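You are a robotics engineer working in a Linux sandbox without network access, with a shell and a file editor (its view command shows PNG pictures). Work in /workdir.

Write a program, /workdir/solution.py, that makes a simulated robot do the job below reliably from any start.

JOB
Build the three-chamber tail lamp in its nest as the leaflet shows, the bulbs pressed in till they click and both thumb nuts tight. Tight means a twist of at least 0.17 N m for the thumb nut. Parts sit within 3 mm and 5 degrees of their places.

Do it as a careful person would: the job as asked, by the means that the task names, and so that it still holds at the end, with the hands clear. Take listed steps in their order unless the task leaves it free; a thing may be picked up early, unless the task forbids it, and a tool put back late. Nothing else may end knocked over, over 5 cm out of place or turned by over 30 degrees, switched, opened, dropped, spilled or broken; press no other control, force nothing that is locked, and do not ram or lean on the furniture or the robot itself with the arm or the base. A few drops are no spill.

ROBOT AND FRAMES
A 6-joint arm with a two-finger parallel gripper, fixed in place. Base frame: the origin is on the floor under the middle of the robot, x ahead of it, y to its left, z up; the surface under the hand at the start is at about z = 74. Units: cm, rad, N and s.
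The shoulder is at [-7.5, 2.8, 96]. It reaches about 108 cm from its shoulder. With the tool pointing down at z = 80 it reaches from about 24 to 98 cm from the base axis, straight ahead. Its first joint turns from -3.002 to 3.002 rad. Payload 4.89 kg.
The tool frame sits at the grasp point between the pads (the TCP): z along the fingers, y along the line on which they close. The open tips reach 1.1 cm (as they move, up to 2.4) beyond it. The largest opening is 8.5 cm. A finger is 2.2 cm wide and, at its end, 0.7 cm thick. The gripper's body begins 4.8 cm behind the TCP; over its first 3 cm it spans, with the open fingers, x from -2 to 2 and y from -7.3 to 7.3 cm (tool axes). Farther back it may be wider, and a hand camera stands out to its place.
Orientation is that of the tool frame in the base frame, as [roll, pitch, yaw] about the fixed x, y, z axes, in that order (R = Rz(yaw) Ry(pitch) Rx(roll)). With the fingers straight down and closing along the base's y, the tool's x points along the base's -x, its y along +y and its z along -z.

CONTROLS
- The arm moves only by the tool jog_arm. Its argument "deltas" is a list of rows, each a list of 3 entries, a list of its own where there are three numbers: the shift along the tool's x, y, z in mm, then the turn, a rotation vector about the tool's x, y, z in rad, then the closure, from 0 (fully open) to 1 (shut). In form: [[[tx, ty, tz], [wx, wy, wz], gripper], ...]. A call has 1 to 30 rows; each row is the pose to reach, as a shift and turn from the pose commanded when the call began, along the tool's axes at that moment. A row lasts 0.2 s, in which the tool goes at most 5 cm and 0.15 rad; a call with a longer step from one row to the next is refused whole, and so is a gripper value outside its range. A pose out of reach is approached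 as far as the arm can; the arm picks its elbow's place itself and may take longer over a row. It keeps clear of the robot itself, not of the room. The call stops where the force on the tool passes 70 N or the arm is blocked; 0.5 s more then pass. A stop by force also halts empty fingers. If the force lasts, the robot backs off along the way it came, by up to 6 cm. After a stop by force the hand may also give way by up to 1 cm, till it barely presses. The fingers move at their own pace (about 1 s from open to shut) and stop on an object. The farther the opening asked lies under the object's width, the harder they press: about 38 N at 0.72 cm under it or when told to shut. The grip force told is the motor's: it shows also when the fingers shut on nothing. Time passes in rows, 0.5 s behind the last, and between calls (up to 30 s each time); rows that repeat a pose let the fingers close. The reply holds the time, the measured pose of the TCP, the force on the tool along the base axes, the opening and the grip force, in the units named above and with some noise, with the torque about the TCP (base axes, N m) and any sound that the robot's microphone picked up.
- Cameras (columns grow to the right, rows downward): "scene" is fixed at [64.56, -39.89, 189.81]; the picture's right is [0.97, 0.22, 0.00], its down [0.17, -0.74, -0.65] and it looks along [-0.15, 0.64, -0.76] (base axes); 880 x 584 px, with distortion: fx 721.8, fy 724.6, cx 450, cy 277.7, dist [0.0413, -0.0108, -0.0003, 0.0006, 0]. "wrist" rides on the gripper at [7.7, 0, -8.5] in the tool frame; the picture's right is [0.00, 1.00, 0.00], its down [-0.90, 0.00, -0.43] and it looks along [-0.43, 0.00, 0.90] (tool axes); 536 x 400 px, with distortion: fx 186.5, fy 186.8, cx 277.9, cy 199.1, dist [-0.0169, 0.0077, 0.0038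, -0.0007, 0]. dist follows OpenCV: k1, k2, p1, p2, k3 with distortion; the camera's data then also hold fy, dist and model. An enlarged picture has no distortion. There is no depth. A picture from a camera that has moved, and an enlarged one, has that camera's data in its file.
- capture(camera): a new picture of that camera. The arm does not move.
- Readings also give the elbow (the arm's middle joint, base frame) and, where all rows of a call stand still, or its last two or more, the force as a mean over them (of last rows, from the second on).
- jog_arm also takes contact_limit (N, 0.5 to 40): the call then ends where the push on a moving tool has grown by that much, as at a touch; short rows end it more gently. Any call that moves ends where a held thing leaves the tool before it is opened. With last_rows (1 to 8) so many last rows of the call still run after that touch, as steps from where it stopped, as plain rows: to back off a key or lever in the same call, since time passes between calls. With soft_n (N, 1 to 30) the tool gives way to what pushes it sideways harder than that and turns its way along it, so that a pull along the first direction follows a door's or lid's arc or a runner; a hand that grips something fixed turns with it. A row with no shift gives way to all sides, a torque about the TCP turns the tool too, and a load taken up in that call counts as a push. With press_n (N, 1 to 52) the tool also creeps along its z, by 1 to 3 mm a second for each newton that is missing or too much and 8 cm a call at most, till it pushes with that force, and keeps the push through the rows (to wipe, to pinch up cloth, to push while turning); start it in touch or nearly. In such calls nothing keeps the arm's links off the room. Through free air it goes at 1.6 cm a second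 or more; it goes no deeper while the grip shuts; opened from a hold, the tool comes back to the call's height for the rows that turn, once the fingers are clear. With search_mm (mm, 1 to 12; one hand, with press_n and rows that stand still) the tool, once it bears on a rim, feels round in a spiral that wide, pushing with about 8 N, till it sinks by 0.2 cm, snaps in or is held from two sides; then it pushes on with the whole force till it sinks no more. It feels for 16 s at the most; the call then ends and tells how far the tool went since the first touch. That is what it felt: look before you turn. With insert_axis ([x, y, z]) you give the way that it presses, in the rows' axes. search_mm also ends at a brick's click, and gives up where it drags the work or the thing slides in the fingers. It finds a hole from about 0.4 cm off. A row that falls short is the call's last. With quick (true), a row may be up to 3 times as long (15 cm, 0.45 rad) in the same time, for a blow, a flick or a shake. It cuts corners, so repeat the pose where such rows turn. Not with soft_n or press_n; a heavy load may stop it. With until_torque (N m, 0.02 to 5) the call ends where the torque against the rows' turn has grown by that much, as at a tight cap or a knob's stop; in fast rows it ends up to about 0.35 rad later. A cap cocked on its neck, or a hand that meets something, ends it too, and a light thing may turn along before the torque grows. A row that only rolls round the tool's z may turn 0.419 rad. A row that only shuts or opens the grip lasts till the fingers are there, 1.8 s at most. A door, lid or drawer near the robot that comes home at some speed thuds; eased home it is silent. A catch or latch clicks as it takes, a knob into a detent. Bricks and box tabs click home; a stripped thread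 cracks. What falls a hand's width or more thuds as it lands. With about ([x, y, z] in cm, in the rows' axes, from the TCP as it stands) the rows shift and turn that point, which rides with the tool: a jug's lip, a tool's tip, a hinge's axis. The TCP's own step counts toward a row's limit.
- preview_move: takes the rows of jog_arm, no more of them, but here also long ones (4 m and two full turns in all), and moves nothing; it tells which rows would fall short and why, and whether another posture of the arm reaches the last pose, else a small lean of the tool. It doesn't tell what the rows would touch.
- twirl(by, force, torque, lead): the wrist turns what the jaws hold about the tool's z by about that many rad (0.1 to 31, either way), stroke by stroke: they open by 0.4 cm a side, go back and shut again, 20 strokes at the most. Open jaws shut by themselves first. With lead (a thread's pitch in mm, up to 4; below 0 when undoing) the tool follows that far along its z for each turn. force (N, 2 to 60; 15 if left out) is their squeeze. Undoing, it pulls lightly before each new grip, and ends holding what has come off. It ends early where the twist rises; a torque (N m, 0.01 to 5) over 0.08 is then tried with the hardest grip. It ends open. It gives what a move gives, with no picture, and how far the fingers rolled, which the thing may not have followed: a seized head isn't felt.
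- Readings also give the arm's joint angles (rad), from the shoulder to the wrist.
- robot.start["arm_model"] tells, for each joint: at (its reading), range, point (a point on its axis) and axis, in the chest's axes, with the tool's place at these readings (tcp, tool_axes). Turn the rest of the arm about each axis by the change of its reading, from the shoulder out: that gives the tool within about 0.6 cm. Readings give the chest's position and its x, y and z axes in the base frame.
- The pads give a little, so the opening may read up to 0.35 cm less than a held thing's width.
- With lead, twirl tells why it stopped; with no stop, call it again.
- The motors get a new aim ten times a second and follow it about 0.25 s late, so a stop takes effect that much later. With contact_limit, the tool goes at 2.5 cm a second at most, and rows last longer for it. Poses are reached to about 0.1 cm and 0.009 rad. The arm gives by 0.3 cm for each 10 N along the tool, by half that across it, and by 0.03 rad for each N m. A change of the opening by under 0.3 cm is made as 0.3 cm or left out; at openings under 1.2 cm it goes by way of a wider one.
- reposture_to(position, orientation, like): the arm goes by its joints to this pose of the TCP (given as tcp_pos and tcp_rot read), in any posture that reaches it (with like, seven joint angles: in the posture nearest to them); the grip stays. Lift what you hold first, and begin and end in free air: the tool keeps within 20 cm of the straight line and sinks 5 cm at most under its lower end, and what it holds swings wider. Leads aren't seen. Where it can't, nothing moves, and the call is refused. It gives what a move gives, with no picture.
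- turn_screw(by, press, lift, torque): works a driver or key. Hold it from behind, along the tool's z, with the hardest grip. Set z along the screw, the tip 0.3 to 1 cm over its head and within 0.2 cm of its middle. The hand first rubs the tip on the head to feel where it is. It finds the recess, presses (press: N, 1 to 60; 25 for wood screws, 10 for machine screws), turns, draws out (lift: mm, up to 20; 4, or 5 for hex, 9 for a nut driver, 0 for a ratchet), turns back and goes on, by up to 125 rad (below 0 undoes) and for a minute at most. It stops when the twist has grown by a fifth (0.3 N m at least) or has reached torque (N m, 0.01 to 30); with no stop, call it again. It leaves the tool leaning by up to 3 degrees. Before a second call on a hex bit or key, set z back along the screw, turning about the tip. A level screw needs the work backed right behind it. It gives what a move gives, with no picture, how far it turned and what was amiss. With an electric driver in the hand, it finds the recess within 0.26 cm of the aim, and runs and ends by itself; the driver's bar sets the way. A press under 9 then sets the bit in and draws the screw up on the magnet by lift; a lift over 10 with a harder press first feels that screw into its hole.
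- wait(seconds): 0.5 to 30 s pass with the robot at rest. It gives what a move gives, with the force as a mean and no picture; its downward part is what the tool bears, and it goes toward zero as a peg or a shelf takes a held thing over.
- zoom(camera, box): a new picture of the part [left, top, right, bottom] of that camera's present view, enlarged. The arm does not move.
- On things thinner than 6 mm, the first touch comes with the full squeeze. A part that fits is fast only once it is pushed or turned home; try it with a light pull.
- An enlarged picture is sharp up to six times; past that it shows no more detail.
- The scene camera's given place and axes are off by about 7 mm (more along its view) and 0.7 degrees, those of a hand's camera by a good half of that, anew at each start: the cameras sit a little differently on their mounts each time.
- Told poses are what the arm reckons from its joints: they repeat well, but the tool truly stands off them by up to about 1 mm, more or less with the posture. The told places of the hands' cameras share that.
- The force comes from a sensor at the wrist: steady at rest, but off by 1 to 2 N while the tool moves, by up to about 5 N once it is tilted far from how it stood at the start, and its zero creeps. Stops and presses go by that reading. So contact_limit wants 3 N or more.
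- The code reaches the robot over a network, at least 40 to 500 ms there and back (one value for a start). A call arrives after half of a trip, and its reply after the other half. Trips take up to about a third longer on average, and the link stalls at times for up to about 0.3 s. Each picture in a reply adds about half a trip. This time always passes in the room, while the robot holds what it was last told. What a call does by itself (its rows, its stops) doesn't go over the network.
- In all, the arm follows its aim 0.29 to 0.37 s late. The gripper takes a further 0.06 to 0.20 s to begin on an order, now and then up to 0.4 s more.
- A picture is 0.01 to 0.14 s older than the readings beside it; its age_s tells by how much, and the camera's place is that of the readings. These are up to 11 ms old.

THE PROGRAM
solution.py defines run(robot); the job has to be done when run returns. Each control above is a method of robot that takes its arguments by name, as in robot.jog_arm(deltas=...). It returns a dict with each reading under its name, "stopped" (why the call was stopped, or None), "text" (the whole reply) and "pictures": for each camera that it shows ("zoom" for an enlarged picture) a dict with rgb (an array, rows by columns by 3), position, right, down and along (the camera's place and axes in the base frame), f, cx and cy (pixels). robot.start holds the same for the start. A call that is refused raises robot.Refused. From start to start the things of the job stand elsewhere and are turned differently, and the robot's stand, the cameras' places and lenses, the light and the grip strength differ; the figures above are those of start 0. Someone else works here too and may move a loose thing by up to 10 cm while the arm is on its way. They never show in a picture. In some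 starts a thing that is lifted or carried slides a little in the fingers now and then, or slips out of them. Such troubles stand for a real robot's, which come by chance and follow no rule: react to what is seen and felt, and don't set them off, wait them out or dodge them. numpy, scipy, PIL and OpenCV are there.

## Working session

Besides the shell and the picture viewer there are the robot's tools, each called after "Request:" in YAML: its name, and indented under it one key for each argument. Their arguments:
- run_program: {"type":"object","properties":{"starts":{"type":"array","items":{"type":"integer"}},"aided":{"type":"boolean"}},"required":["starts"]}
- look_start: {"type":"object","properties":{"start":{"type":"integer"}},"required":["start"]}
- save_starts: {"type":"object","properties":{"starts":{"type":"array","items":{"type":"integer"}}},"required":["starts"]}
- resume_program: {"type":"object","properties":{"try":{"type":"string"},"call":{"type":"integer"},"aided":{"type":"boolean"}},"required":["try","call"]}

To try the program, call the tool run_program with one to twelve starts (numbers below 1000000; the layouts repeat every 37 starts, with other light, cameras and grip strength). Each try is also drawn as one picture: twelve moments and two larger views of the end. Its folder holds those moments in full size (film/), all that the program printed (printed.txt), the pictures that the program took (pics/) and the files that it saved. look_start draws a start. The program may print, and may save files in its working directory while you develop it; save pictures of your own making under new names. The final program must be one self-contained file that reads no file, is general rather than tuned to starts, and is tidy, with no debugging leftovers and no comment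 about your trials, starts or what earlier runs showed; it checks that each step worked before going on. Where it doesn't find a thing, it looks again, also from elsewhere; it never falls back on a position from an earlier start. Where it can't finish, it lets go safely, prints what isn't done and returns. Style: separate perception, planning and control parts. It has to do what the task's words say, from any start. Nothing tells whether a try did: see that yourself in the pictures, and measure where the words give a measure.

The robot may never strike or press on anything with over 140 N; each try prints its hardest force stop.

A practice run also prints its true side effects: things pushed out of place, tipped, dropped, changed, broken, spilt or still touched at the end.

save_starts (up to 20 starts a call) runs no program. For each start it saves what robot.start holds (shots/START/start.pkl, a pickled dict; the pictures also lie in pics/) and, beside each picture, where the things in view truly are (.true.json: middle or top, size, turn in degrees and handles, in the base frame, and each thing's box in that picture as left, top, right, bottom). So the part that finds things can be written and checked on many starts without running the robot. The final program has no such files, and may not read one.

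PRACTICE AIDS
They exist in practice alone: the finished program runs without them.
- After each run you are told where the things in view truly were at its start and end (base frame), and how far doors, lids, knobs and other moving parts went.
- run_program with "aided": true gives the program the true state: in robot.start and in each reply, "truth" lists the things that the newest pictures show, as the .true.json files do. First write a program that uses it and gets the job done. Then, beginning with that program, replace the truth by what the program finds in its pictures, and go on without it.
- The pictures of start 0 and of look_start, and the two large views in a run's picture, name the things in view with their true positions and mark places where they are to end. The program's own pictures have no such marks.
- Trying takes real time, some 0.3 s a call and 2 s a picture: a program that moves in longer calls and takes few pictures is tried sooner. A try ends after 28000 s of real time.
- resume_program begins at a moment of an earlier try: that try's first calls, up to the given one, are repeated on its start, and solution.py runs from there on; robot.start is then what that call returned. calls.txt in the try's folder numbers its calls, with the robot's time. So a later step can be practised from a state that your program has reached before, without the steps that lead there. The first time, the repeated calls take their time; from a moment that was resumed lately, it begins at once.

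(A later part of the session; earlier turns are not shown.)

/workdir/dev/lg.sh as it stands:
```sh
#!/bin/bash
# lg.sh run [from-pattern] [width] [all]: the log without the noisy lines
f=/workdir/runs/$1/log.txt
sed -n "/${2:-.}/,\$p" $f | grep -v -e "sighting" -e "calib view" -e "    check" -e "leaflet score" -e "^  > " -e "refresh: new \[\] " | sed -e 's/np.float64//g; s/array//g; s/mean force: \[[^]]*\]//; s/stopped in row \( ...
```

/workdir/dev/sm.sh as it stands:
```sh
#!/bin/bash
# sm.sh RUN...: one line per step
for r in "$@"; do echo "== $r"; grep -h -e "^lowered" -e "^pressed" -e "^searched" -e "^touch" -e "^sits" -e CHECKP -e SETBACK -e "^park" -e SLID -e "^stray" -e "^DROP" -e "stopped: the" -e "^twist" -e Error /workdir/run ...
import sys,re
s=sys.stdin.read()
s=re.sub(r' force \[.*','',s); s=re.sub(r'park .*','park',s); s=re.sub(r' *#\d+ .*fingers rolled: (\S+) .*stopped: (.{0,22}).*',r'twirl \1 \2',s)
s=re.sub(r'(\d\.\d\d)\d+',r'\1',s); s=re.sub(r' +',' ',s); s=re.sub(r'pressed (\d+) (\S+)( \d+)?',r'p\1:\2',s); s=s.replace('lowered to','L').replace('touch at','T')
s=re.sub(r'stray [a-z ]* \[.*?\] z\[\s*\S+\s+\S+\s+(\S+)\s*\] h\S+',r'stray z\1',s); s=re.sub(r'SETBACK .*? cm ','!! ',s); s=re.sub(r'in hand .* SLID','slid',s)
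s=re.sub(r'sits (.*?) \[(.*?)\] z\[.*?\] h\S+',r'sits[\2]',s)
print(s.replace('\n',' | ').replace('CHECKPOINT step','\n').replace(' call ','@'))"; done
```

Request:
run_program:
  starts: [5,7,12,13,14,15,16,17,18,19]
  aided: true

```text
start 5: the program ran to its end; ended at 1369 s after 567 calls; force stops 0; side effects: none; picture: runs/030_start5/film.png
truly, at the start (base frame, cm): triple reflector middle [30.1, 49.9, 74.8], turned 105.0 degrees; lamp gasket middle [20.7, 67.0, 75.6], turned 72.0 degrees; lamp bezel middle [56.6, 27.5, 75.8], turned 73.0 degrees; orange lens middle [65.3, 46.8, 75.8], turned -72.0 degrees; red lens middle [79.7, 29.4, 75.8], turned 40.0 degrees; white lens middle [46.8, 38.4, 75.8], turned 73.0 degrees; orange wedge bulb middle [5.0, 79.3, 75.3], turned 115.0 degrees; clear wedge bulb middle [30.4, 89.0, 75.0], turned -178.0 degrees; clear wedge bulb middle [44.2, 66.2, 75.0], turned -170.0 degrees; thumb nut middle [72.8, 15.4, 74.8], turned -53.0 degrees; thumb nut middle [68.6, 11.8, 74.8], turned -16.0 degrees; lamp housing middle [45.3, 52.3, 77.5], turned -45.0 degrees; blue parts rest middle [56.6, 27.5, 74.7], turned -17.0 degrees
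truly, at the end (base frame, cm): lamp gasket middle [45.3, 52.3, 77.4], turned -45.0 degrees; lamp bezel middle [45.2, 52.4, 78.3], turned -45.0 degrees; orange lens middle [41.0, 56.6, 79.4], turned -56.0 degrees; red lens middle [45.2, 52.4, 79.4], turned 29.0 degrees; white lens middle [49.5, 48.2, 79.4], turned 49.0 degrees; thumb nut middle [36.9, 60.7, 79.6], turned -16.0 degrees; thumb nut middle [53.6, 44.0, 79.6], turned 14.0 degrees; lamp housing middle [45.3, 52.4, 77.5], turned -45.0 degrees; blue parts rest middle [56.6, 27.5, 74.7], turned -17.0 degrees; leaflet middle [68.3, 72.3, 87.3], turned -61.0 degrees

start 7: the program ran to its end; ended at 1344 s after 542 calls; force stops 0; side effects: none; picture: runs/030_start7/film.png
truly, at the start (base frame, cm): triple reflector middle [23.0, 46.4, 74.8], turned 132.0 degrees; lamp gasket middle [22.4, 66.8, 75.6], turned 40.0 degrees; lamp bezel middle [60.2, 31.3, 75.8], turned 33.0 degrees; orange lens middle [34.8, 37.8, 75.8], turned -147.0 degrees; red lens middle [60.9, 13.9, 75.8], turned 16.0 degrees; white lens middle [78.5, 20.1, 75.8], turned -36.0 degrees; orange wedge bulb middle [43.4, 65.5, 75.0], turned 134.0 degrees; clear wedge bulb middle [35.8, 62.9, 75.0], turned -32.0 degrees; clear wedge bulb middle [28.8, 86.2, 75.0], turned 149.0 degrees; thumb nut middle [66.1, 7.1, 74.8], turned 127.0 degrees; thumb nut middle [70.2, 23.5, 74.8], turned 126.0 degrees; lamp housing middle [45.2, 45.3, 77.5], turned -45.0 degrees; blue parts rest middle [60.2, 31.3, 74.7], turned -57.0 degrees; leaflet middle [65.4, 67.7, 87.3], turned -48.0 degrees
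truly, at the end (base frame, cm): lamp gasket middle [45.2, 45.3, 77.4], turned 135.0 degrees; lamp bezel middle [45.2, 45.4, 78.3], turned -45.0 degrees; orange lens middle [40.9, 49.5, 79.4], turned -132.0 degrees; red lens middle [45.2, 45.3, 79.4], turned 21.0 degrees; white lens middle [49.5, 41.1, 79.4], turned -38.0 degrees; thumb nut middle [53.6, 37.0, 79.6], turned 150.0 degrees; thumb nut middle [36.9, 53.6, 79.6], turned 137.0 degrees; lamp housing middle [45.2, 45.3, 77.5], turned -45.0 degrees; blue parts rest middle [60.2, 31.3, 74.7], turned -57.0 degrees; leaflet middle [65.4, 67.7, 87.3], turned -48.0 degrees
gasket at +0 cm: the move was stopped: stopped in row 17: the held thing left the tool; the commanded pose is now the measured one

start 12: the program ran to its end; ended at 1282 s after 535 calls; force stops 0; side effects: none; picture: runs/030_start12/film.png
truly, at the start (base frame, cm): triple reflector middle [40.3, 53.1, 74.8], turned -42.0 degrees; lamp gasket middle [23.3, 70.1, 75.6], turned 17.0 degrees; lamp bezel middle [66.8, 40.2, 75.8], turned 41.0 degrees; orange lens middle [64.9, 51.9, 75.8], turned -40.0 degrees; red lens middle [77.5, 30.8, 75.8], turned 10.0 degrees; white lens middle [65.7, 23.8, 75.8], turned -169.0 degrees; orange wedge bulb middle [12.3, 84.2, 75.0], turned 162.0 degrees; clear wedge bulb middle [37.3, 70.8, 75.0], turned 164.0 degrees; clear wedge bulb middle [34.8, 92.1, 75.0], turned 146.0 degrees; thumb nut middle [75.0, 19.5, 74.8], turned 54.0 degrees; thumb nut middle [83.4, 37.1, 74.8], turned 69.0 degrees
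truly, at the end (base frame, cm): lamp gasket middle [48.8, 55.8, 77.4], turned -45.0 degrees; lamp bezel middle [48.8, 55.9, 78.3], turned -45.0 degrees; orange lens middle [44.5, 60.1, 79.4], turned -22.0 degrees; red lens middle [48.8, 55.9, 79.4], turned -8.0 degrees; white lens middle [53.1, 51.7, 79.4], turned 162.0 degrees; thumb nut middle [57.1, 47.6, 79.6], turned 67.0 degrees; thumb nut middle [40.4, 64.2, 79.6], turned 89.0 degrees; lamp housing middle [48.8, 55.9, 77.5], turned -45.0 degrees; blue parts rest middle [66.8, 40.2, 74.7], turned -49.0 degrees; leaflet middle [75.0, 73.1, 87.3], turned -37.0 degrees
white lens at +6 cm: it is no longer where it was seen

start 13: the program ran to its end; ended at 1351 s after 561 calls; force stops 0; side effects: none; picture: runs/030_start13/film.png
truly, at the start (base frame, cm): triple reflector middle [36.6, 47.2, 74.8], turned -25.0 degrees; lamp gasket middle [38.4, 76.9, 75.6], turned 51.0 degrees; lamp bezel middle [67.8, 23.7, 75.8], turned 53.0 degrees; orange lens middle [71.2, 45.0, 75.8], turned 14.0 degrees; red lens middle [92.3, 45.5, 75.8], turned -2.0 degrees; white lens middle [77.2, 12.1, 75.8], turned 77.0 degrees; orange wedge bulb middle [26.5, 56.5, 75.0], turned -88.0 degrees; clear wedge bulb middle [30.1, 89.1, 75.0], turned 163.0 degrees; clear wedge bulb middle [24.3, 87.9, 75.0], turned 98.0 degrees; thumb nut middle [100.6, 34.0, 74.8], turned -94.0 degrees; thumb nut middle [84.6, 21.6, 74.8], turned 10.0 degrees; lamp housing middle [55.9, 48.8, 77.5], turned -45.0 degrees; blue parts rest middle [67.8, 23.7, 74.7], turned -37.0 degrees
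truly, at the end (base frame, cm): lamp gasket middle [55.9, 48.8, 77.4], turned -45.0 degrees; lamp bezel middle [56.0, 48.8, 78.3], turned -45.0 degrees; orange lens middle [51.7, 53.0, 79.4], turned 28.0 degrees; red lens middle [55.9, 48.8, 79.4], turned -47.0 degrees; white lens middle [60.2, 44.6, 79.4], turned 74.0 degrees; thumb nut middle [64.3, 40.5, 79.6], turned -105.0 degrees; thumb nut middle [47.5, 57.1, 79.6], turned 40.0 degrees; lamp housing middle [55.9, 48.8, 77.5], turned -45.0 degrees; blue parts rest middle [67.8, 23.7, 74.7], turned -37.0 degrees; leaflet middle [76.9, 68.9, 87.3], turned -49.0 degrees
red lens at +0 cm: it is no longer where it was seen

start 14: the program ran to its end; ended at 1472 s after 540 calls; force stops 0; side effects: none; picture: runs/030_start14/film.png
truly, at the start (base frame, cm): triple reflector middle [45.5, 33.6, 74.8], turned 137.0 degrees; lamp gasket middle [27.7, 71.3, 75.6], turned 45.0 degrees; lamp bezel middle [66.6, 31.0, 75.8], turned 47.0 degrees; orange lens middle [82.5, 23.0, 75.8], turned -114.0 degrees; red lens middle [88.0, 40.6, 75.8], turned 116.0 degrees; white lens middle [57.5, 14.8, 75.8], turned 151.0 degrees; orange wedge bulb middle [29.2, 54.4, 75.0], turned -106.0 degrees; clear wedge bulb middle [21.6, 53.1, 75.0], turned -107.0 degrees; clear wedge bulb middle [43.6, 68.4, 75.0], turned 165.0 degrees; thumb nut middle [85.9, 32.4, 74.8], turned 89.0 degrees; thumb nut middle [65.6, 13.5, 74.8], turned 177.0 degrees; yellow parts rest middle [27.7, 71.3, 74.7], turned -45.0 degrees; bulb rack middle [21.6, 80.3, 75.0], turned -45.0 degrees
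truly, at the end (base frame, cm): lamp gasket middle [48.8, 48.7, 77.4], turned -45.0 degrees; lamp bezel middle [48.9, 48.8, 78.3], turned -45.0 degrees; orange lens middle [44.6, 53.0, 79.4], turned -70.0 degrees; red lens middle [48.9, 48.8, 79.4], turned 89.0 degrees; white lens middle [53.1, 44.6, 79.4], turned 147.0 degrees; thumb nut middle [57.1, 40.4, 79.6], turned 102.0 degrees; thumb nut middle [40.5, 57.1, 79.6], turned -150.0 degrees; lamp housing middle [48.8, 48.7, 77.5], turned -45.0 degrees; blue parts rest middle [66.6, 31.0, 74.7], turned -43.0 degrees; leaflet middle [72.8, 69.3, 87.3], turned -30.0 degrees
bezel at +0 cm: it does not go into its seat

start 15: the program ran to its end; ended at 1599 s after 602 calls; force stops 0; side effects: none; picture: runs/030_start15/film.png
truly, at the start (base frame, cm): triple reflector middle [52.5, 72.2, 74.8], turned 130.0 degrees; lamp gasket middle [24.6, 77.0, 75.6], turned 67.0 degrees; lamp bezel middle [62.8, 47.3, 75.8], turned 38.0 degrees; orange lens middle [67.4, 27.6, 75.8], turned -41.0 degrees; red lens middle [83.3, 33.9, 75.8], turned 110.0 degrees; white lens middle [44.0, 46.7, 75.8], turned -58.0 degrees; orange wedge bulb middle [15.3, 94.6, 75.0], turned -57.0 degrees; clear wedge bulb middle [33.7, 68.7, 75.0], turned -140.0 degrees; clear wedge bulb middle [30.6, 66.4, 75.0], turned 61.0 degrees; thumb nut middle [76.5, 19.9, 74.8], turned -168.0 degrees; thumb nut middle [74.8, 38.8, 74.8], turned 78.0 degrees; blue parts rest middle [62.8, 47.3, 74.7], turned -52.0 degrees; lamp housing middle [48.8, 62.9, 77.5], turned -45.0 degrees
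truly, at the end (base frame, cm): lamp gasket middle [48.7, 63.0, 77.4], turned 135.0 degrees; lamp bezel middle [48.8, 63.0, 78.3], turned 135.0 degrees; orange lens middle [44.5, 67.3, 79.4], turned 1.0 degrees; red lens middle [48.8, 63.1, 79.4], turned -176.0 degrees; white lens middle [53.1, 58.9, 79.4], turned -103.0 degrees; thumb nut middle [57.1, 54.7, 79.6], turned -144.0 degrees; thumb nut middle [40.4, 71.3, 79.6], turned 106.0 degrees; lamp housing middle [48.8, 63.0, 77.5], turned -45.0 degrees; blue parts rest middle [62.8, 47.3, 74.7], turned -52.0 degrees; leaflet middle [65.5, 85.0, 87.3], turned -47.0 degrees
orange bulb at -6 cm: there is no room for the fingers at it
orange bulb at -6 cm: there is no room for the fingers at it
orange bulb at -6 cm: there is no room for the fingers at it
orange bulb at -6 cm: there is no room for the fingers at it
orange bulb at -6 cm: there is no room for the fingers at it
orange lens at -6 cm: it is no longer where it was seen

start 16: the program ran to its end; ended at 1444 s after 546 calls; force stops 0; side effects: none; picture: runs/030_start16/film.png
truly, at the start (base frame, cm): triple reflector middle [56.1, 18.2, 74.8], turned 10.0 degrees; lamp gasket middle [56.3, 31.2, 75.6], turned 10.0 degrees; lamp bezel middle [62.8, -29.6, 75.8], turned 7.0 degrees; orange lens middle [50.6, -58.1, 75.8], turned 141.0 degrees; red lens middle [81.3, -40.0, 75.8], turned 173.0 degrees; white lens middle [62.4, -51.0, 75.8], turned 144.0 degrees; orange wedge bulb middle [66.0, 46.4, 75.0], turned -134.0 degrees; clear wedge bulb middle [66.5, 39.0, 75.0], turned 47.0 degrees; clear wedge bulb middle [76.1, 32.6, 75.0], turned -105.0 degrees; thumb nut middle [45.1, -35.1, 74.8], turned 126.0 degrees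; thumb nut middle [45.9, -28.8, 74.8], turned 152.0 degrees; lamp housing middle [59.0, -5.0, 77.5], turned -90.0 degrees; yellow parts rest middle [56.3, 31.2, 74.7], turned -80.0 degrees
truly, at the end (base frame, cm): lamp gasket middle [59.0, -5.0, 77.4], turned -90.0 degrees; lamp bezel middle [59.1, -5.0, 78.3], turned -90.0 degrees; orange lens middle [59.0, 0.9, 79.4], turned -172.0 degrees; red lens middle [59.1, -5.0, 79.4], turned 127.0 degrees; white lens middle [59.1, -11.1, 79.4], turned 150.0 degrees; thumb nut middle [59.1, -16.8, 79.6], turned 149.0 degrees; thumb nut middle [59.0, 6.8, 79.6], turned -174.0 degrees; lamp housing middle [59.0, -5.0, 77.5], turned -90.0 degrees; blue parts rest middle [62.8, -29.6, 74.7], turned -83.0 degrees; leaflet middle [90.9, -12.4, 87.3], turned -89.0 degrees

start 17: the program ran to its end; ended at 1923 s after 773 calls; force stops 0; side effects: none; picture: runs/030_start17/film.png
truly, at the start (base frame, cm): triple reflector middle [39.0, 46.9, 74.8], turned 111.0 degrees; lamp gasket middle [30.1, 68.6, 75.6], turned 45.0 degrees; lamp bezel middle [73.6, 27.4, 75.8], turned 49.0 degrees; orange lens middle [80.9, 4.3, 75.8], turned -43.0 degrees; red lens middle [74.4, 45.4, 75.8], turned 130.0 degrees; white lens middle [50.2, 38.9, 75.8], turned 138.0 degrees; orange wedge bulb middle [39.0, 65.2, 75.0], turned -121.0 degrees; clear wedge bulb middle [45.0, 64.4, 75.0], turned 132.0 degrees; clear wedge bulb middle [15.7, 79.8, 75.0], turned -101.0 degrees; thumb nut middle [84.1, 49.2, 74.8], turned -82.0 degrees; thumb nut middle [90.4, 6.9, 74.8], turned -160.0 degrees
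truly, at the end (base frame, cm): lamp gasket middle [55.9, 48.9, 77.4], turned -45.0 degrees; lamp bezel middle [55.8, 48.8, 78.3], turned -45.0 degrees; orange lens middle [51.6, 53.1, 79.4], turned 3.0 degrees; red lens middle [55.9, 48.8, 79.4], turned 98.0 degrees; white lens middle [60.2, 44.6, 79.4], turned 107.0 degrees; thumb nut middle [47.5, 57.2, 79.6], turned -69.0 degrees; thumb nut middle [64.2, 40.5, 79.6], turned 100.0 degrees; lamp housing middle [55.9, 48.8, 77.5], turned -45.0 degrees; blue parts rest middle [73.6, 27.4, 74.7], turned -41.0 degrees; leaflet middle [67.7, 73.6, 87.3], turned -48.0 degrees
orange bulb at -6 cm: it does not go into its seat
orange bulb at -6 cm: it does not go into its seat
gasket at +0 cm: the move was stopped: stopped in row 6: the held thing left the tool; the commanded pose is now the measured one
gasket at +0 cm: the move was stopped: stopped in row 6: the held thing left the tool; the commanded pose is now the measured one
nut at +12 cm: the move was stopped: stopped in row 14: the held thing left the tool; the commanded pose is now the measured one
nut at +12 cm: it is no longer where it was seen

start 18: the program ran to its end; ended at 1238 s after 523 calls; force stops 0; side effects: none; picture: runs/030_start18/film.png
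truly, at the start (base frame, cm): triple reflector middle [25.6, 50.6, 74.8], turned -140.0 degrees; lamp gasket middle [23.2, 62.0, 75.6], turned 45.0 degrees; lamp bezel middle [65.5, 23.4, 75.8], turned 50.0 degrees; orange lens middle [71.0, 1.0, 75.8], turned -167.0 degrees; red lens middle [47.6, 25.3, 75.8], turned -168.0 degrees; white lens middle [68.0, 12.6, 75.8], turned -121.0 degrees; orange wedge bulb middle [45.2, 64.7, 75.0], turned 16.0 degrees; clear wedge bulb middle [41.2, 68.9, 75.0], turned 31.0 degrees; clear wedge bulb middle [26.7, 39.1, 75.0], turned -51.0 degrees; thumb nut middle [48.6, 12.8, 74.8], turned -109.0 degrees; thumb nut middle [77.1, 14.6, 74.8], turned 46.0 degrees; yellow parts rest middle [23.2, 62.0, 74.7], turned -45.0 degrees; bulb rack middle [21.6, 73.2, 75.0], turned -45.0 degrees; lamp housing middle [48.8, 41.7, 77.5], turned -45.0 degrees
truly, at the end (base frame, cm): lamp gasket middle [48.8, 41.8, 77.4], turned -45.0 degrees; lamp bezel middle [48.8, 41.9, 78.3], turned -45.0 degrees; orange lens middle [44.5, 46.0, 79.4], turned -105.0 degrees; red lens middle [48.8, 41.8, 79.4], turned 176.0 degrees; white lens middle [53.0, 37.6, 79.4], turned -132.0 degrees; thumb nut middle [40.4, 50.1, 79.6], turned -82.0 degrees; thumb nut middle [57.1, 33.4, 79.6], turned 57.0 degrees; lamp housing middle [48.8, 41.8, 77.5], turned -45.0 degrees; blue parts rest middle [65.5, 23.4, 74.7], turned -40.0 degrees; leaflet middle [72.0, 56.3, 87.3], turned -44.0 degrees
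clear bulb at +6 cm: there is no clear way

start 19: the program ran to its end; ended at 1471 s after 626 calls; force stops 0; side effects: none; picture: runs/030_start19/film.png
truly, at the start (base frame, cm): triple reflector middle [45.2, 39.5, 74.8], turned -55.0 degrees; lamp gasket middle [28.4, 58.7, 75.6], turned 43.0 degrees; lamp bezel middle [70.6, 23.4, 75.8], turned 43.0 degrees; orange lens middle [68.9, 40.1, 75.8], turned -11.0 degrees; red lens middle [78.8, 17.0, 75.8], turned 42.0 degrees; white lens middle [80.0, 8.2, 75.8], turned -39.0 degrees; orange wedge bulb middle [41.0, 79.0, 75.0], turned 121.0 degrees; clear wedge bulb middle [22.4, 62.5, 75.0], turned 89.0 degrees; clear wedge bulb middle [27.7, 83.2, 75.0], turned -153.0 degrees; thumb nut middle [88.3, 24.3, 74.8], turned 58.0 degrees; thumb nut middle [93.1, 27.6, 74.8], turned 63.0 degrees; yellow parts rest middle [28.4, 58.7, 74.7], turned -47.0 degrees; lamp housing middle [55.9, 41.7, 77.5], turned -45.0 degrees; bulb rack middle [28.6, 73.2, 75.0], turned -45.0 degrees
truly, at the end (base frame, cm): lamp gasket middle [55.8, 41.7, 77.4], turned -45.0 degrees; lamp bezel middle [55.9, 41.7, 78.3], turned -45.0 degrees; orange lens middle [51.6, 45.9, 79.4], turned -23.0 degrees; red lens middle [55.9, 41.7, 79.4], turned 44.0 degrees; white lens middle [60.1, 37.5, 79.4], turned -46.0 degrees; thumb nut middle [47.6, 50.0, 79.6], turned 62.0 degrees; thumb nut middle [64.3, 33.4, 79.6], turned 20.0 degrees; lamp housing middle [55.9, 41.7, 77.5], turned -45.0 degrees; blue parts rest middle [70.6, 23.2, 74.7], turned -47.0 degrees; leaflet middle [78.8, 59.7, 87.3], turned -50.0 degrees
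orange bulb at -6 cm: it does not go into its seat
orange bulb at -6 cm: it does not go into its seat
gasket at +0 cm: the move was stopped: stopped in row 14: the held thing left the tool; the commanded pose is now the measured one
```

```bash
cd /workdir && grep -l leant runs/030_*/log.txt; dev/sm.sh 030_start15 030_start17 030_start19 030_start14 030_start18 | cut -c1-700
```

```text
== 030_start15

 0@38 | L 0.03 | sits[ 0.12 -0.04 0.02] 0.65 0.14 | 
 1@63 | !! there is no room for the fingers at it | !! there is no room for the fingers at it | !! there is no room for the fingers at it | !! there is no room for the fingers at it | !! there is no room for the fingers at it | park | L 0.04 | L 0.52 | searched 0.10 [-0.02 -0.08] | T 0.13 | p12:0.10 | p22:0.04 | p32:-0.04 | 
 2@160 | L 0.30 | T 0.10 | p12:0.05 | p22:0.04 | p32:-0.04 | 
 3@203 | park | L 0.00 | L 0.68 | searched 0.06 [-0.24 -0.02] | T 0.10 | p12:0.07 | p22:-0.02 | 
 4@269 | L 1.22 | p12:1.20 | p20:0.61 | p16:0.28 | p18:-0.08 | T 0.05 | p15:0.0 | sits[0.08 0.08 0.00] 0.62 0.14 | 
 5@311 | !! it is no longer where it was seen | slid | L 0.72 | searched -0.03 [-0.15 -0.27] | sits[-0.03 -0.20 0.05] 0.65 0.24 | 
 6@347 | L 0.01 | sits[0.00 0.11 0.06] 0.69 0.17 | 
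 7@372 | L 0.08 | sits[ 0.00 0.02 -0.03] 0.63 0.06 | 
 8@396 | L 2.62 | searched -0.05 [ 0.03 -0.09] | L -0.03 | sits[ 0.08 -0.04 -0.07] 0.58 0.19 | 
 9@424 | L 1.06 | searched 0.53 [-0.05 -0.08] | T 0.62 | twirl 0.01 the twist at the wrist | T 0.03 | 
 10@501 | L 0.59 | T 0.61 | twirl 0.01 the twist at the wrist | T 0.02 | 
 11@575 | T 0.04 | twirl 0.15 the twist at the wrist | T 0.04 | 
 12@600 | 
== 030_start17

 0@38 | L 0.08 | sits[-0.00 -0.09 0.09] 0.81 0.22 | 
 1@65 | park | L -0.04 | L 0.70 | searched 0.68 [-0.01 0.23] | !! it does not go into its seat | L 0.68 | searched 0.67 [ 0.31 -0.03] | !! it does not go into its seat | stray z0.92 0.84 | stray z0.99 0.9 | L 0.28 | T 0.14 | p12:0.11 | p22:0.08 | p32:-0.04 | 
 2@167 | stray z-0.06 0.96 | park | slid | L 0.06 | stray z-0.07 0.9 | stray z-0.06 0.85 | L 0.32 | T 0.13 | p12:0.09 | p22:0.08 | p32:-0.02 | 
 3@242 | stray z-0.07 0.94 | L 0.26 | T 0.12 | p12:0.09 | p22:0.08 | p32:-0.04 | 
 4@291 | !! the move was stopped: stopped in row 6: the held thing left the tool; the commanded pose is now the measured one | stray z1. 0.91 | stray z1. 0.94 | !! the move was stopped: stopped in row 6: the held thing left the tool; the commanded pose is now the measured one | stray z1. 0.9 | stray z1. 0.94 | L 1.15 | p12:0.68 | p20:0.64 | p16:0.00 | T 0.09 | p15:0.05 | sits[ 0.12 0.06 -0.01] 0.78 0.15 | 
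 5@372 | slid | L -0.03 | sits[0.01 0.01 0.06] 0.87 0.11 | 
 6@396 | slid | L -0.02 | sits[-0.03 0.01 0.01] 0.86 0.05 | 
 7@420 | slid | L -0.01 | sits[ 0.04 -0.00 0.06] 0.81 0.13 | 
 8@444 | L 2.63 | searched -0.01 [0.20 0.11] | L -0.01 | sits[-0.00 -0.00 -0.01] 0.74 0.06 | 
 9@473 | park | L -0.05 | L 0.62 | T 0.65 | twirl 0.01 the twist at the wrist | T 0.04 | 
 10@573 | !! the move was stopped: stopped in row 14: the held thing left the tool; the commanded pose is now the measured one | stray z-0.80 0.76 | stray z-0.78 0.55 | !! it is no longer where it was seen | stray z-0.00 0.79 | park | L 0.03 | stray z-0.61 0.51 | stray z-0.00 0.78 | park | L 0.04 | stray z1. 0.9 | stray z1. 0.88 | L 1.06 | searched 0.62 [-0.12 -0.05] | T 0.63 | twirl 0.15 the twist at the wrist | T 0.04 | 
 11@744 | T 0.02 | twirl 0.01 the twist at the wrist | T 0.03 | 
 12@771 | 
== 030_start19

 0@38 | L -0.04 | sits[ 0.07 -0.01 0.06] 0.79 0.14 | 
 1@62 | slid | L 0.79 | searched 0.81 [-0.12 0.33] | !! it does not go into its seat | L 0.76 | searched 0.77 [-0.07 -0.02] | !! it does not go into its seat | stray z-0.99 0.55 | stray z-0.06 0.89 | L 0.35 | T 0.12 | p12:0.10 | p22:0.05 | p32:-0.03 | 
 2@148 | stray z-0.06 0.91 | L 0.27 | T 0.12 | p12:0.09 | p22:0.07 | p32:-0.05 | 
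 3@195 | stray z-0.06 0.94 | L 0.31 | T 0.12 | p12:0.09 | p22:0.05 | p32:-0.04 | 
 4@247 | !! the move was stopped: stopped in row 14: the held thing left the tool; the commanded pose is now the measured one | stray z0.95 0.88 | stray z0.95 0.88 | L 1.12 | p12:0.67 | p20:-0.01 | T 0.04 | p15:0.02 | sits[-0.05 0.06 -0.03] 0.79 0.11 | 
 5@307 | L 0.05 | sits[-0.02 0.03 0.07 ] 0.86 0.13 | 
 6@331 | L 0.04 | sits[-0.06 -0.00 0.02] 0.81 0.07 | 
 7@355 | L 0.06 | sits[-0.02 0.05 0.05] 0.79 0.14 | 
 8@382 | L 1.61 | L 0.00 | sits[ 0.01 0.07 -0.02] 0.72 0.15 | 
 9@410 | slid | L 0.55 | T 0.63 | twirl 0.01 the twist at the wrist | T 0.02 | 
 10@483 | park | L 0.43 | park | L 0.03 | L 0.57 | T 0.62 | twirl 0.01 the twist at the wrist | T 0.01 | 
 11@601 | T 0.01 | twirl 0.45 the twist at the wrist | T 0.03 | 
 12@624 | 
== 030_start14

 0@38 | L 0.01 | sits[0.04 0.05 0.07] 0.78 0.13 | 
 1@65 | L 0.61 | searched 0.10 [-0.2 -0.04] | T 0.10 | p12:0.07 | p22:0.05 | p32:-0.06 | 
 2@105 | park | L -0.02 | L 0.26 | T 0.10 | p12:-0.05 | 
 3@164 | L 0.36 | T 0.11 | p12:0.02 | p22:-0.06 | 
 4@202 | L 1.16 | p12:0.80 | p20:0.71 | p16:-0.00 | T 0.05 | p15:0.01 | sits[ 0.00 -0.05 -0.05] 0.78 0.12 | 
 5@242 | slid | L -0.02 | sits[-0.04 -0.02 0.02] 0.81 0.1 | 
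 6@267 | stray z1. 0.69 | slid | L -0.09 | sits[-0.12 0.00 0.03] 0.82 0.14 | 
 7@302 | slid | L -0.01 | sits[0.04 0.02 0.04] 0.76 0.14 | 
 8@327 | L 2.62 | searched 1.97 [0.05 0.06] | !! it does not go into its seat | L 1.56 | L 0.01 | sits[ 0.03 0.13 -0.06 ] 0.71 0.19 | 
 9@361 | L 0.58 | T 0.59 | twirl 0.10 the twist at the wrist | T 0.01 | 
 10@439 | L 0.58 | T 0.58 | twirl 0.14 the twist at the wrist | T -0.00 | 
 11@514 | T 0.00 | twirl 0.0 the twist at the wrist | T 0.00 | 
 12@538 | 
== 030_start18

 0@38 | slid | L 0.01 | sits[-0.13 -0.00 0.06] 0.78 0.19 | 
 1@65 | park | L -0.02 | L 0.31 | T 0.11 | p12:0.08 | p22:0.05 | p32:-0.04 | 
 2@124 | L 0.78 | searched 0.10 [-0.04 0.13] | T 0.11 | p12:0.05 | p22:-0.05 | 
 3@163 | !! there is no clear way | L 0.32 | T 0.13 | p12:0.10 | p22:-0.03 | 
 4@202 | L 1.17 | p12:0.92 | p20:0.00 | T 0.05 | p15:0.02 | sits[-0.01 0.07 -0.03] 0.79 0.11 | 
 5@239 | L 0.02 | sits[0.10 0.02 0.06] 0.81 0.16 | 
 6@264 | L 0.00 | sits[-0.01 0.02 0.06 ] 0.83 0.1 | 
 7@291 | L 0.06 | sits[-0.04 0.05 0.11] 0.8 0.21 | 
 8@316 | L 2.65 | searched -0.01 [ 0.14 -0.02] | L -0.01 | sits[-0.04 0.09 -0.03] 0.76 0.12 | 
 9@345 | slid | L 0.55 | T 0.61 | twirl 0.0 the twist at the wrist | T 0.02 | 
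 10@414 | L 0.56 | T 0.61 | twirl 0.0 the twist at the wrist | T 0.01 | 
 11@493 | T 0.01 | twirl 0.22 the twist at the wrist | T 0.02 | 
 12@521 | 
```

```bash
cd /workdir && cat src/d_plan2.py
```

```text
# ======================================================================================
# Planning: grasps and seats
# ======================================================================================

@dataclass
class Grasp:
    """The tool's pose on a part. final tells whether the part can be fitted from this hold."""
    pose: np.ndarray
    width: float
    opening: float
    cost: float
    final: bool = True


def pinch(tip, axes, width, gap, cost, final=True):
    """The grasp that brings the middle of the fingertips' ends to a point."""
    return Grasp(make_pose(tip - tip_reach(width) * axes[:, 2], axes), width, width + 2 * gap, cost, final)


def backed(pose, distance):
    """The tool's pose moved upwards in the plane of its pads."""
    return shifted(pose, distance * unit(UP - pose[2, 1] * pose[:3, 1]))


def bulb_grasps(bulb):
    """Slanted holds from the dome's side, from which a lying bulb can be stood up; any others only shift it."""
    slope = np.arcsin(np.clip(bulb.pose[2, 2], -1, 1))
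    directions = heading(bulb.pose[:3, 2]) + np.arange(8 if slope > 1.35 else 1) * np.pi / 4
    for direction, gap, lean, shallow in itertools.product(directions, (0.6, 0.35), np.radians(np.arange(-60, 61, 5)),
                                                           (0, 0.35) if slope > 0.3 else (0,)):
        off_axis = np.pi / 2 - lean - slope
        tip = bulb.position + UP * (max(-0.6, PAD_HALF_WIDTH * abs(np.sin(lean)) - 0.85) + shallow)
        cost = 0.6 - gap + 4 * shallow
        if 0.45 < off_axis < 0.95:
            axes = hand_down(direction + np.pi, lean) @ rot_z(np.pi)
            yield pinch(tip, axes, 2.0, gap, cost + 2 * abs(off_axis - 0.7))
        for flip in (0, np.pi) if round(np.degrees(lean)) % 15 == 0 else ():
            yield pinch(tip, hand_down(direction + np.pi, lean) @ rot_z(flip), 2.0, gap, cost + abs(lean), False)


def round_grasps(thing, width, low, high, final_slant):
    """Holds across a lens or nut, with the pads between the heights low and high on it.

    Those come cheapest from which it can be set upright, or else laid on its side, with the least lean of the hand.
    """
    axis = thing.pose[:3, 2]
    floor = carry(thing.pose, thing.shape.corners)[:, 2].min() + 0.12
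    for gap, lean, facing in itertools.product((0.7, 0.4), (0, 0.25, -0.25, 0.5, -0.5, 0.78, -0.78),
                                               np.arange(24) * np.pi / 12):
        axes = hand_down(facing, lean)
        skew = axes[:, 1] @ axis
        axes = swing(axes[:, 1], axes[:, 1] - skew * axis) @ axes
        slant = angle_between(axes[:, 2], -axis)
        over_flange = thing.kind == "lens" and slant > 1.75
        if abs(skew) > 0.25 or over_flange and slant < 2.2:
            continue
        corner = PAD_HALF_WIDTH * np.sin(slant)
        tip = thing.position + axis * (low + corner if slant < 1.75 else high - corner)
        beyond_axis = min(corner, 0.75, 1 if slant < 1.0 else width / 2 - 0.17 - PAD_HALF_WIDTH * abs(np.cos(slant)))
        tip += beyond_axis * np.cross(axis, unit(np.cross(axes[:, 2], axis)))
        tip[2] = max(tip[2], floor + PAD_HALF_WIDTH * abs(axes[2, 0]))
        later_lean, detour = (slant, 0) if slant < 1.0 else (abs(slant - np.pi / 2), 3)
        cost = 0.7 - gap + 2 * max(abs(lean), later_lean) + detour + abs(skew)
        yield pinch(tip, axes, FLANGE_WIDTH if over_flange else width, gap, cost, slant < final_slant)


def end_grasps(thing):
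    """Holds from end to end of a bulb, lens or nut that lies on its side; they serve to shift it into the open."""
    axis = thing.pose[:3, 2]
    low, high = thing.shape.corners[:, 2].min(), thing.shape.corners[:, 2].max()
    for gap, lean, side in itertools.product((0.6, 0.35), (0, 0.3, -0.3, 0.6, -0.6), (-1, 1)):
        axes = hand_down(heading(axis) - side * np.pi / 2, lean)
        tip = thing.position + axis * (low + high) / 2 + UP * max(-0.6, PAD_HALF_WIDTH * abs(np.sin(lean)) - 0.85)
        if abs(axis[2]) < 0.45:
            yield pinch(tip, swing(axes[:, 1], side * axis) @ axes, high - low, gap, 6 - gap + abs(lean), False)


def plate_grasps(plate, places, width, lows):
    """Holds across a long part; the gasket and the bezel are fitted only when held near their middles."""
    for gap, x, low, flip, lean in itertools.product((0.7, 0.4), places, lows, (0, np.pi), (0, 0.2, -0.2, 0.4, -0.4)):
        tip = carry(plate.pose, (x, 0, low + PAD_HALF_WIDTH * abs(np.sin(lean))))
        cost = 0.7 - gap + 0.1 * abs(x) + 3 * abs(lean) + 3 * (low - lows[0])
        yield pinch(tip, plate.pose[:3, :3] @ hand_down(flip, lean), width, gap, cost, x in places[:3])


def rim_grasps(plate):
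    """Holds by its faces at the upper rim of a long part that leans steeply; they serve to lay it down elsewhere."""
    body = plate.shape.solids[0]
    _, half_width, thickness = body.corners.max(0)
    upwards = np.sign(plate.pose[2, 1])
    for x, depth, side in itertools.product((0, -3, 3, -8, 8), (1.3, 0.7), (-1, 1)):
        axes = plate.pose[:3, :3] @ np.c_[(side * upwards, 0, 0), (0, 0, side), (0, -upwards, 0)]
        tip = carry(plate.pose, (x, upwards * (half_width - depth), thickness / 2))
        if axes[2, 2] < -0.55:
            yield pinch(tip, axes, thickness, 0.55, 6 - depth + 0.1 * abs(x), False)


def grasps_of(thing):
    if thing.kind == "bulb":
        return [*bulb_grasps(thing), *end_grasps(thing)]
    if thing.kind == "lens":
        return [*round_grasps(thing, 4.5, 0.9, 2.9, 0.55), *end_grasps(thing)]
    if thing.kind == "nut":
        return [*round_grasps(thing, 2.34, 0.4, 1.55, 0.15), *end_grasps(thing)]
    if thing.kind == "reflector":
        return list(plate_grasps(thing, (0, -6, 6), 3.7, (0.45,)))
    return [*plate_grasps(thing, (0, -3, 3, -6, 6), 5.6, (-0.1, 0.1)), *rim_grasps(thing)]


SEAT_HEIGHTS = {"reflector": POCKET_FLOOR, "bulb": SOCKET_TOP + BULB_SHOULDER, "gasket": HOUSING_TOP,
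                "lens": GASKET_TOP, "bezel": COLLAR_TOP, "nut": BEZEL_TOP}
# How far over its seat a part is clear of all that it goes over.
HOVER_HEIGHTS = {"reflector": 3.6, "bulb": 2.6, "gasket": 4.0, "lens": 3.6, "bezel": 4.0, "nut": 2.2}
# How far over its seat the hand lets go of it at the latest.
RELEASE_HEIGHTS = {"bulb": 0.35, "gasket": 0.1}


def seat_poses(kind, seat):
    """The poses in which a part is right in its seat."""
    count = 24 if kind in ROUND else 2
    return [seat @ spun(rot_z(angle)) for angle in np.arange(count) * 2 * np.pi / count]


class GraspPlanner:
    """Chooses how to take a part and how to set it down, among the other things on the bench."""
    LIFT = 4.5
    RELEASE_GAP = 0.35

    def __init__(self, kinematics, obstacles, table_z):
        self.kinematics, self.table_z = kinematics, table_z
        self.room = Clearance(obstacles, -np.inf)
        self.floor = Clearance([], table_z)

    def strains(self, poses, rise):
        """How awkward each pose, and the one over it, is for the arm; infinite if out of reach or in the way."""
        joints, within = self.kinematics.solve([*poses, *[shifted(pose, UP * rise) for pose in poses]])
        strain = 1.5 * ramp(-joints[:, 2], -0.7, -0.3) + ramp(-np.abs(np.sin(joints[:, 4])), -0.7, -0.35)
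        strain += 0.05 * np.abs(joints[:, 5]) + ramp(np.abs(joints[:, 5]), 2.6, 3.0)
        links = self.kinematics.links(joints)
        within &= self.room.clears(links) & self.floor.clears(links)
        return np.where(within, strain, np.inf).reshape(2, -1).max(0)

    def tightness(self, pose, opening, least):
        """How little room the hand has on its way down to the pose; infinite under the least."""
        if self.floor.of_hand([pose], opening) < 0.03:
            return np.inf
        room = self.room.of_hand([backed(pose, rise) for rise in (0, 1.2, 2.5, self.LIFT)], opening)
        return np.inf if room < least else 1 - min(room, 1)

    def cheapest(self, options, costs, surcharge):
        """The option with the least cost plus surcharge, and that sum; surcharges are never negative."""
        best = (None, np.inf)
        for index in np.argsort(costs):
            if costs[index] >= best[1]:
                break
            total = costs[index] + surcharge(options[index])
            if total < best[1]:
                best = (options[index], total)
        return best

    def landing(self, kind, hold, width, targets):
        """The target that suits a part held at hold in the tool's frame, and its cost."""
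        def tool(target):
            return shifted(target, UP * RELEASE_HEIGHTS.get(kind, 0)) @ inverse(hold)

        strains = self.strains([tool(target) for target in targets], HOVER_HEIGHTS[kind])
        return self.cheapest(targets, strains,
                             lambda target: self.tightness(tool(target), width + 2 * self.RELEASE_GAP, 0.02))

    def grasp(self, thing, grasps, landing_cost):
        if not grasps:
            return None
        costs = np.array([grasp.cost for grasp in grasps]) + self.strains([grasp.pose for grasp in grasps], self.LIFT)

        def surcharge(grasp):
            tightness = self.tightness(grasp.pose, grasp.opening, 0.12)
            return tightness + (landing_cost(inverse(grasp.pose) @ thing.pose, grasp) if tightness < np.inf else 0)

        return self.cheapest(grasps, costs, surcharge)[0]

    def direct(self, thing, targets):
        """A grasp from which the part can go straight to its seat, or None."""
        known = {}

        def landing_cost(hold, grasp):
            key = tuple(np.round(hold[:3, 2:].ravel(), 1))
            if key not in known or thing.kind not in ROUND:
                known[key] = self.landing(thing.kind, hold, grasp.width, targets)[1]
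            return known[key]

        return self.grasp(thing, [grasp for grasp in grasps_of(thing) if grasp.final], landing_cost)

    def any_grasp(self, thing, dearest=np.inf):
        return self.grasp(thing, [grasp for grasp in grasps_of(thing) if grasp.cost < dearest], lambda hold, grasp: 0)

    def dragging(self, thing):
        """The pose of the shut fingertips on a part's middle, or None, and the shift that takes it most into the open."""
        points = carry(thing.pose, outer_points(thing.kind))
        middle = carry(thing.pose, SHAPES[thing.kind].solids[-1].middle * (0, 0, 1))
        top = points[np.linalg.norm((points - middle)[:, :2], axis=1) < 1.3, 2].max()
        poses = [make_pose((*middle[:2], top + tip_reach(0)), hand_down(facing)) for facing in np.arange(12) * np.pi / 6]
        costs = self.strains(poses, self.LIFT) + [abs(pose[:3, 1] @ thing.pose[:3, 0]) for pose in poses]
        pose = self.cheapest(poses, costs, lambda pose: self.tightness(pose, 0, 0))[0]
        ways = [length * level(angle) for angle in np.arange(16) * np.pi / 8 for length in (3, 5)]

        def merit(way):
            rooms = [self.room.of_points(points + share * way) for share in (0.2, 0.4, 0.7, 1)]
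            return rooms[-1] + 3 * min(*rooms, 0) - 0.1 * np.linalg.norm(way)

        return pose, max(ways, key=merit)

    def parking(self, kind, hold, width, spots, targets):
        """Where to lay a held part so that it can be taken better from there; None if nowhere."""
        for resting in resting_poses(kind, hold):
            righted = kind not in ROUND or resting[2, 2] > 0.5
            for spot in spots[:250]:
                poses = [shifted(spun(rot_z(angle)) @ resting, spot) for angle in np.arange(12) * np.pi / 6]
                poses = [pose for pose in poses if self.room.of_points(carry(pose, outer_points(kind))) > 2]
                while poses:
                    pose = self.landing(kind, hold, width, poses)[0]
                    if pose is None:
                        break
                    thing = Thing(kind, pose)
                    if self.direct(thing, targets) if righted else self.any_grasp(thing, 2.6 - 2.4 * resting[2, 2]):
                        return pose
                    poses = [other for other in poses if other is not pose]
        return None


def resting_poses(kind, hold):
    """The poses in which a part held so can be set on a level top at the origin; upright first, upside down last."""
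    ways = {"bulb": [(-0.05, 0.97)], "lens": [(np.pi / 2, 0), (-0.13, 2.55), (-np.pi / 2, LENS_HEIGHT)],
            "nut": [(np.pi / 2, 0), (0, 1.135), (-np.pi / 2, NUT_HEIGHT)]}
    options = [hand_down(0, lean) @ hold[:3, :3] for lean in np.radians(sorted(range(-58, 59, 2), key=abs))]
    for slope, height in ways.get(kind, [(np.pi / 2, 0.15)]):
        misses = [abs(np.arcsin(np.clip(axes[2, 2], -1, 1)) - slope) for axes in options]
        axes = next(axes for axes, miss in zip(options, misses) if miss < min(misses) + 0.02)
        if min(misses) < 0.3:
            wanted = np.cos(slope) * level(heading(axes[:, 2])) + np.sin(slope) * UP
            yield make_pose(UP * height, swing(axes[:, 2], wanted) @ axes)


@functools.cache
def outer_points(kind):
    return np.vstack([surface_points(solid, 0.9) for solid in SHAPES[kind].bulk])
```

```bash
cd /workdir && dev/lg.sh 030_start15 "CHECKPOINT step 1" 220 | head -70; ls runs/030_start15 | head -40
```

```text
CHECKPOINT step 1 call 63
 TRUTH blue stock bin [39.6, 127.3, 77.5] yaw -42.0 tilt 0
located orange bulb [15.644 94.821 75.113] z[ 0.912 0.402 -0.08 ] h124.36 0.75
SETBACK orange bulb at -6 cm there is no room for the fingers at it
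 #69 t136.2 jog_a11 {'cl': 15} [15.32, 95.47, 87.25] F [-0.6, -0.8, 0.1] w 8.49 0.1
located orange bulb [15.664 94.825 75.116] z[ 0.914 0.398 -0.072] h122.86 0.74
SETBACK orange bulb at -6 cm there is no room for the fingers at it
 #75 t146.8 jog_a11 {'cl': 15} [15.32, 95.33, 87.14] F [-1.0, -0.8, 0.6] w 8.49 0.0
located orange bulb [15.667 94.79 75.155] z[ 0.913 0.401 -0.077] h124.49 0.92
SETBACK orange bulb at -6 cm there is no room for the fingers at it
 #81 t157.0 jog_a11 {'cl': 15} [15.34, 95.32, 87.05] F [-0.6, -1.2, 0.0] w 8.49 0.0
located orange bulb [15.663 94.787 75.195] z[ 0.912 0.402 -0.077] h123.81 0.93
SETBACK orange bulb at -6 cm there is no room for the fingers at it
 #87 t167.7 jog_a11 {'cl': 15} [15.33, 95.33, 87.09] F [-0.6, -1.1, 0.5] w 8.49 0.1
located orange bulb [15.674 94.785 75.163] z[ 0.912 0.402 -0.078] h123.93 0.96
SETBACK orange bulb at -6 cm there is no room for the fingers at it
 #93 t178.5 jog_a11 {'cl': 15} [15.27, 95.33, 87.11] F [-1.0, -1.5, 0.5] w 8.49 0.0
located orange bulb [15.655 94.802 75.146] z[ 0.912 0.403 -0.081] h124.36 0.95
pick orange bulb [15.691 94.076 76.843] z[-0.19 0.239 -0.952] h-67.57 open 4.180000000000001 final False cost 5.95
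pre-grasp [15.7 94.763 75.155] z[ 0.912 0.402 -0.077] h124.02 0.97 moved [ 0.045 -0.039 0.009]
 #103 t196.2 jog_a19 {'cl': 5} [15.77, 94.02, 76.84] F [-0.5, -0.4, 1.2] w 4.21 0.2
 TRUTH orange wedge bulb [15.3, 94.6, 79.5] yaw -56.0 tilt 94
 held steady 0.94 [ 0.034 -0.042 0.005] [ 0.001 -0.001 -0.001]
 held loose 0.95 [ 0.01 -0.043 0.038] [ 0.003 -0.004 -0. ]
in hand orange bulb 0.94 
park [13.598 71.598 75.129] z[ 0.501 -0.864 -0.05 ] h55.70
 TRUTH orange wedge bulb [13.3, 71.9, 78.2] yaw -123.0 tilt 93
 held steady 0.88 [ 0.005 -0. 0.002] [ 0. -0.002 -0.001]
 held loose 0.82 [-0.018 -0.004 0.028] [-0.005 -0.087 0.015]
in hand orange bulb 0.88 
 TRUTH orange wedge bulb [13.3, 72.0, 77.7] yaw -123.0 tilt 93
 TRUTH orange wedge bulb [13.4, 72.1, 75.0] yaw -123.0 tilt 93
 #113 t217.6 jog_a19 {'cl': 4} [13.26, 71.92, 77.01] F [-0.5, -0.1, 2.5] w 3.52 23.1
lowered to 0.04 force [-0.5 -0.1 2.5] [-0.03, -0.07, 0.01]
 TRUTH orange wedge bulb [12.9, 71.9, 75.0] yaw -149.0 tilt 90
located orange bulb [13.126 71.55 75.143] z[ 0.504 -0.863 -0.008] h31.05 0.95
pick orange bulb [13.908 70.212 76.848] z[-0.324 0.555 -0.766] h120.30 open 3.2 final True cost 0.36229923512015727
pre-grasp [13.034 71.585 75.127] z[ 0.505 -0.863 -0.006] h30.85 0.92 moved [-0.092 0.034 -0.016]
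 #125 t243.7 jog_a20 {'cl': 5} [13.81, 70.2, 76.77] F [-0.7, -1.3, 0.4] w 3.24 0.0
 TRUTH orange wedge bulb [12.8, 71.9, 79.5] yaw -151.0 tilt 90
 held steady 0.82 [-0.11 0.002 -0.004] [-0.002 0.003 0.008]
 held loose 0.86 [-0.097 -0.003 -0.03 ] [-0.011 0.01 0.008]
in hand orange bulb 0.82 
 TRUTH orange wedge bulb [44.6, 67.1, 82.1] yaw -42.0 tilt 1
 held steady 0.8 [-0.005 -0.013 -0.003] [-0.002 0.002 0.014]
 held loose 0.88 [ 0.029 -0.006 -0.076] [-0.019 -0.001 0.006]
in hand orange bulb 0.8 
 TRUTH orange wedge bulb [44.5, 67.1, 81.4] yaw -41.0 tilt 1
 TRUTH orange wedge bulb [44.4, 67.3, 79.9] yaw -41.0 tilt 0
 TRUTH orange wedge bulb [44.5, 67.3, 79.4] yaw -41.0 tilt 1
 #136 t267.2 jog_a18 {'cl': 4} [44.83, 65.53, 81.33] F [-1.4, -0.9, 1.5] w 1.96 24.4 TOUCH
lowered to 0.528 force [-1.4 -0.9 1.5] [-0.01, -0.12, -0.23]
 TRUTH orange wedge bulb [44.6, 67.2, 78.9] yaw -45.0 tilt 3
 #137 t278.4 jog_a8 {'press_n': 4, 'search_mm': 3} [44.9, 65.57, 80.89] F [-1.8, -2.5, 1.4] w 1.96 24.3 the tool went since the first touch: [0.05, -0.02, -0.45] stopped in row 8: it sank and bears again, or is held from
searched 0.105 [-0.027 -0.086]
 #146 t299.4 jog_a29 {'cl': 4} [44.55, 67.29, 83.1] F [-0.3, -0.1, 1.0] w 0.0 28.7 TOUCH
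touch at 0.137
 #147 t301.9 jog_a8 {'press_n': 12} [44.59, 67.3, 83.07] F [-1.3, 0.1, 11.8] w 0.0 29.0 
pressed 12 0.107 0
 #148 t304.5 jog_a8 {'press_n': 22} [44.56, 67.33, 83.01] F [-1.1, -1.0, 22.8] w 0.0 28.6 
pressed 22 0.047 0
 #149 t307.1 jog_a8 {'press_n': 32} [44.54, 67.29, 82.92] F [-2.1, -0.5, 32.2] w 0.0 28.7 heard: snap
pressed 32 -0.043 1
 #160 t325.0 wait0 {'seconds': 0.5} [54.72, 52.21, 96.57] F [-1.3, 0.0, 0.4] w 8.51 0.0 
CHECKPOINT step 2 call 160
 refresh: new [('clear bulb', ([33.4, 69. , 75.1]), 0.8)] 6 clutter
located clear bulb [30.291 66.737 75.066] z[-0.785 0.616 -0.064] h-119.65 0.83
pick clear bulb [28.837 67.877 76.61 ] z[ 0.603 -0.473 -0.643] h-38.11 open 3.2 final True cost 0.12444415129401332
pre-grasp [30.38 66.766 75.088] z[-0.786 0.616 -0.062] h-119.78 0.86 moved [0.089 0.029 0.022]
 #170 t347.1 jog_a20 {'cl': 5} [28.93, 67.85, 76.68] F [-0.2, 2.8, 0.8] w 3.2 0.1
calls.txt
ck0.pkl
ck1.pkl
ck10.pkl
ck11.pkl
ck12.pkl
ck2.pkl
ck3.pkl
ck4.pkl
ck5.pkl
ck6.pkl
ck7.pkl
ck8.pkl
ck9.pkl
film
film.png
held13.pkl
held14.pkl
held17.pkl
held18.pkl
held21.pkl
held22.pkl
held25.pkl
held26.pkl
held29.pkl
held3.pkl
held30.pkl
held33.pkl
held34.pkl
held4.pkl
held40.pkl
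held41.pkl
held45.pkl
held46.pkl
held50.pkl
held51.pkl
held55.pkl
held56.pkl
held60.pkl
held61.pkl
```

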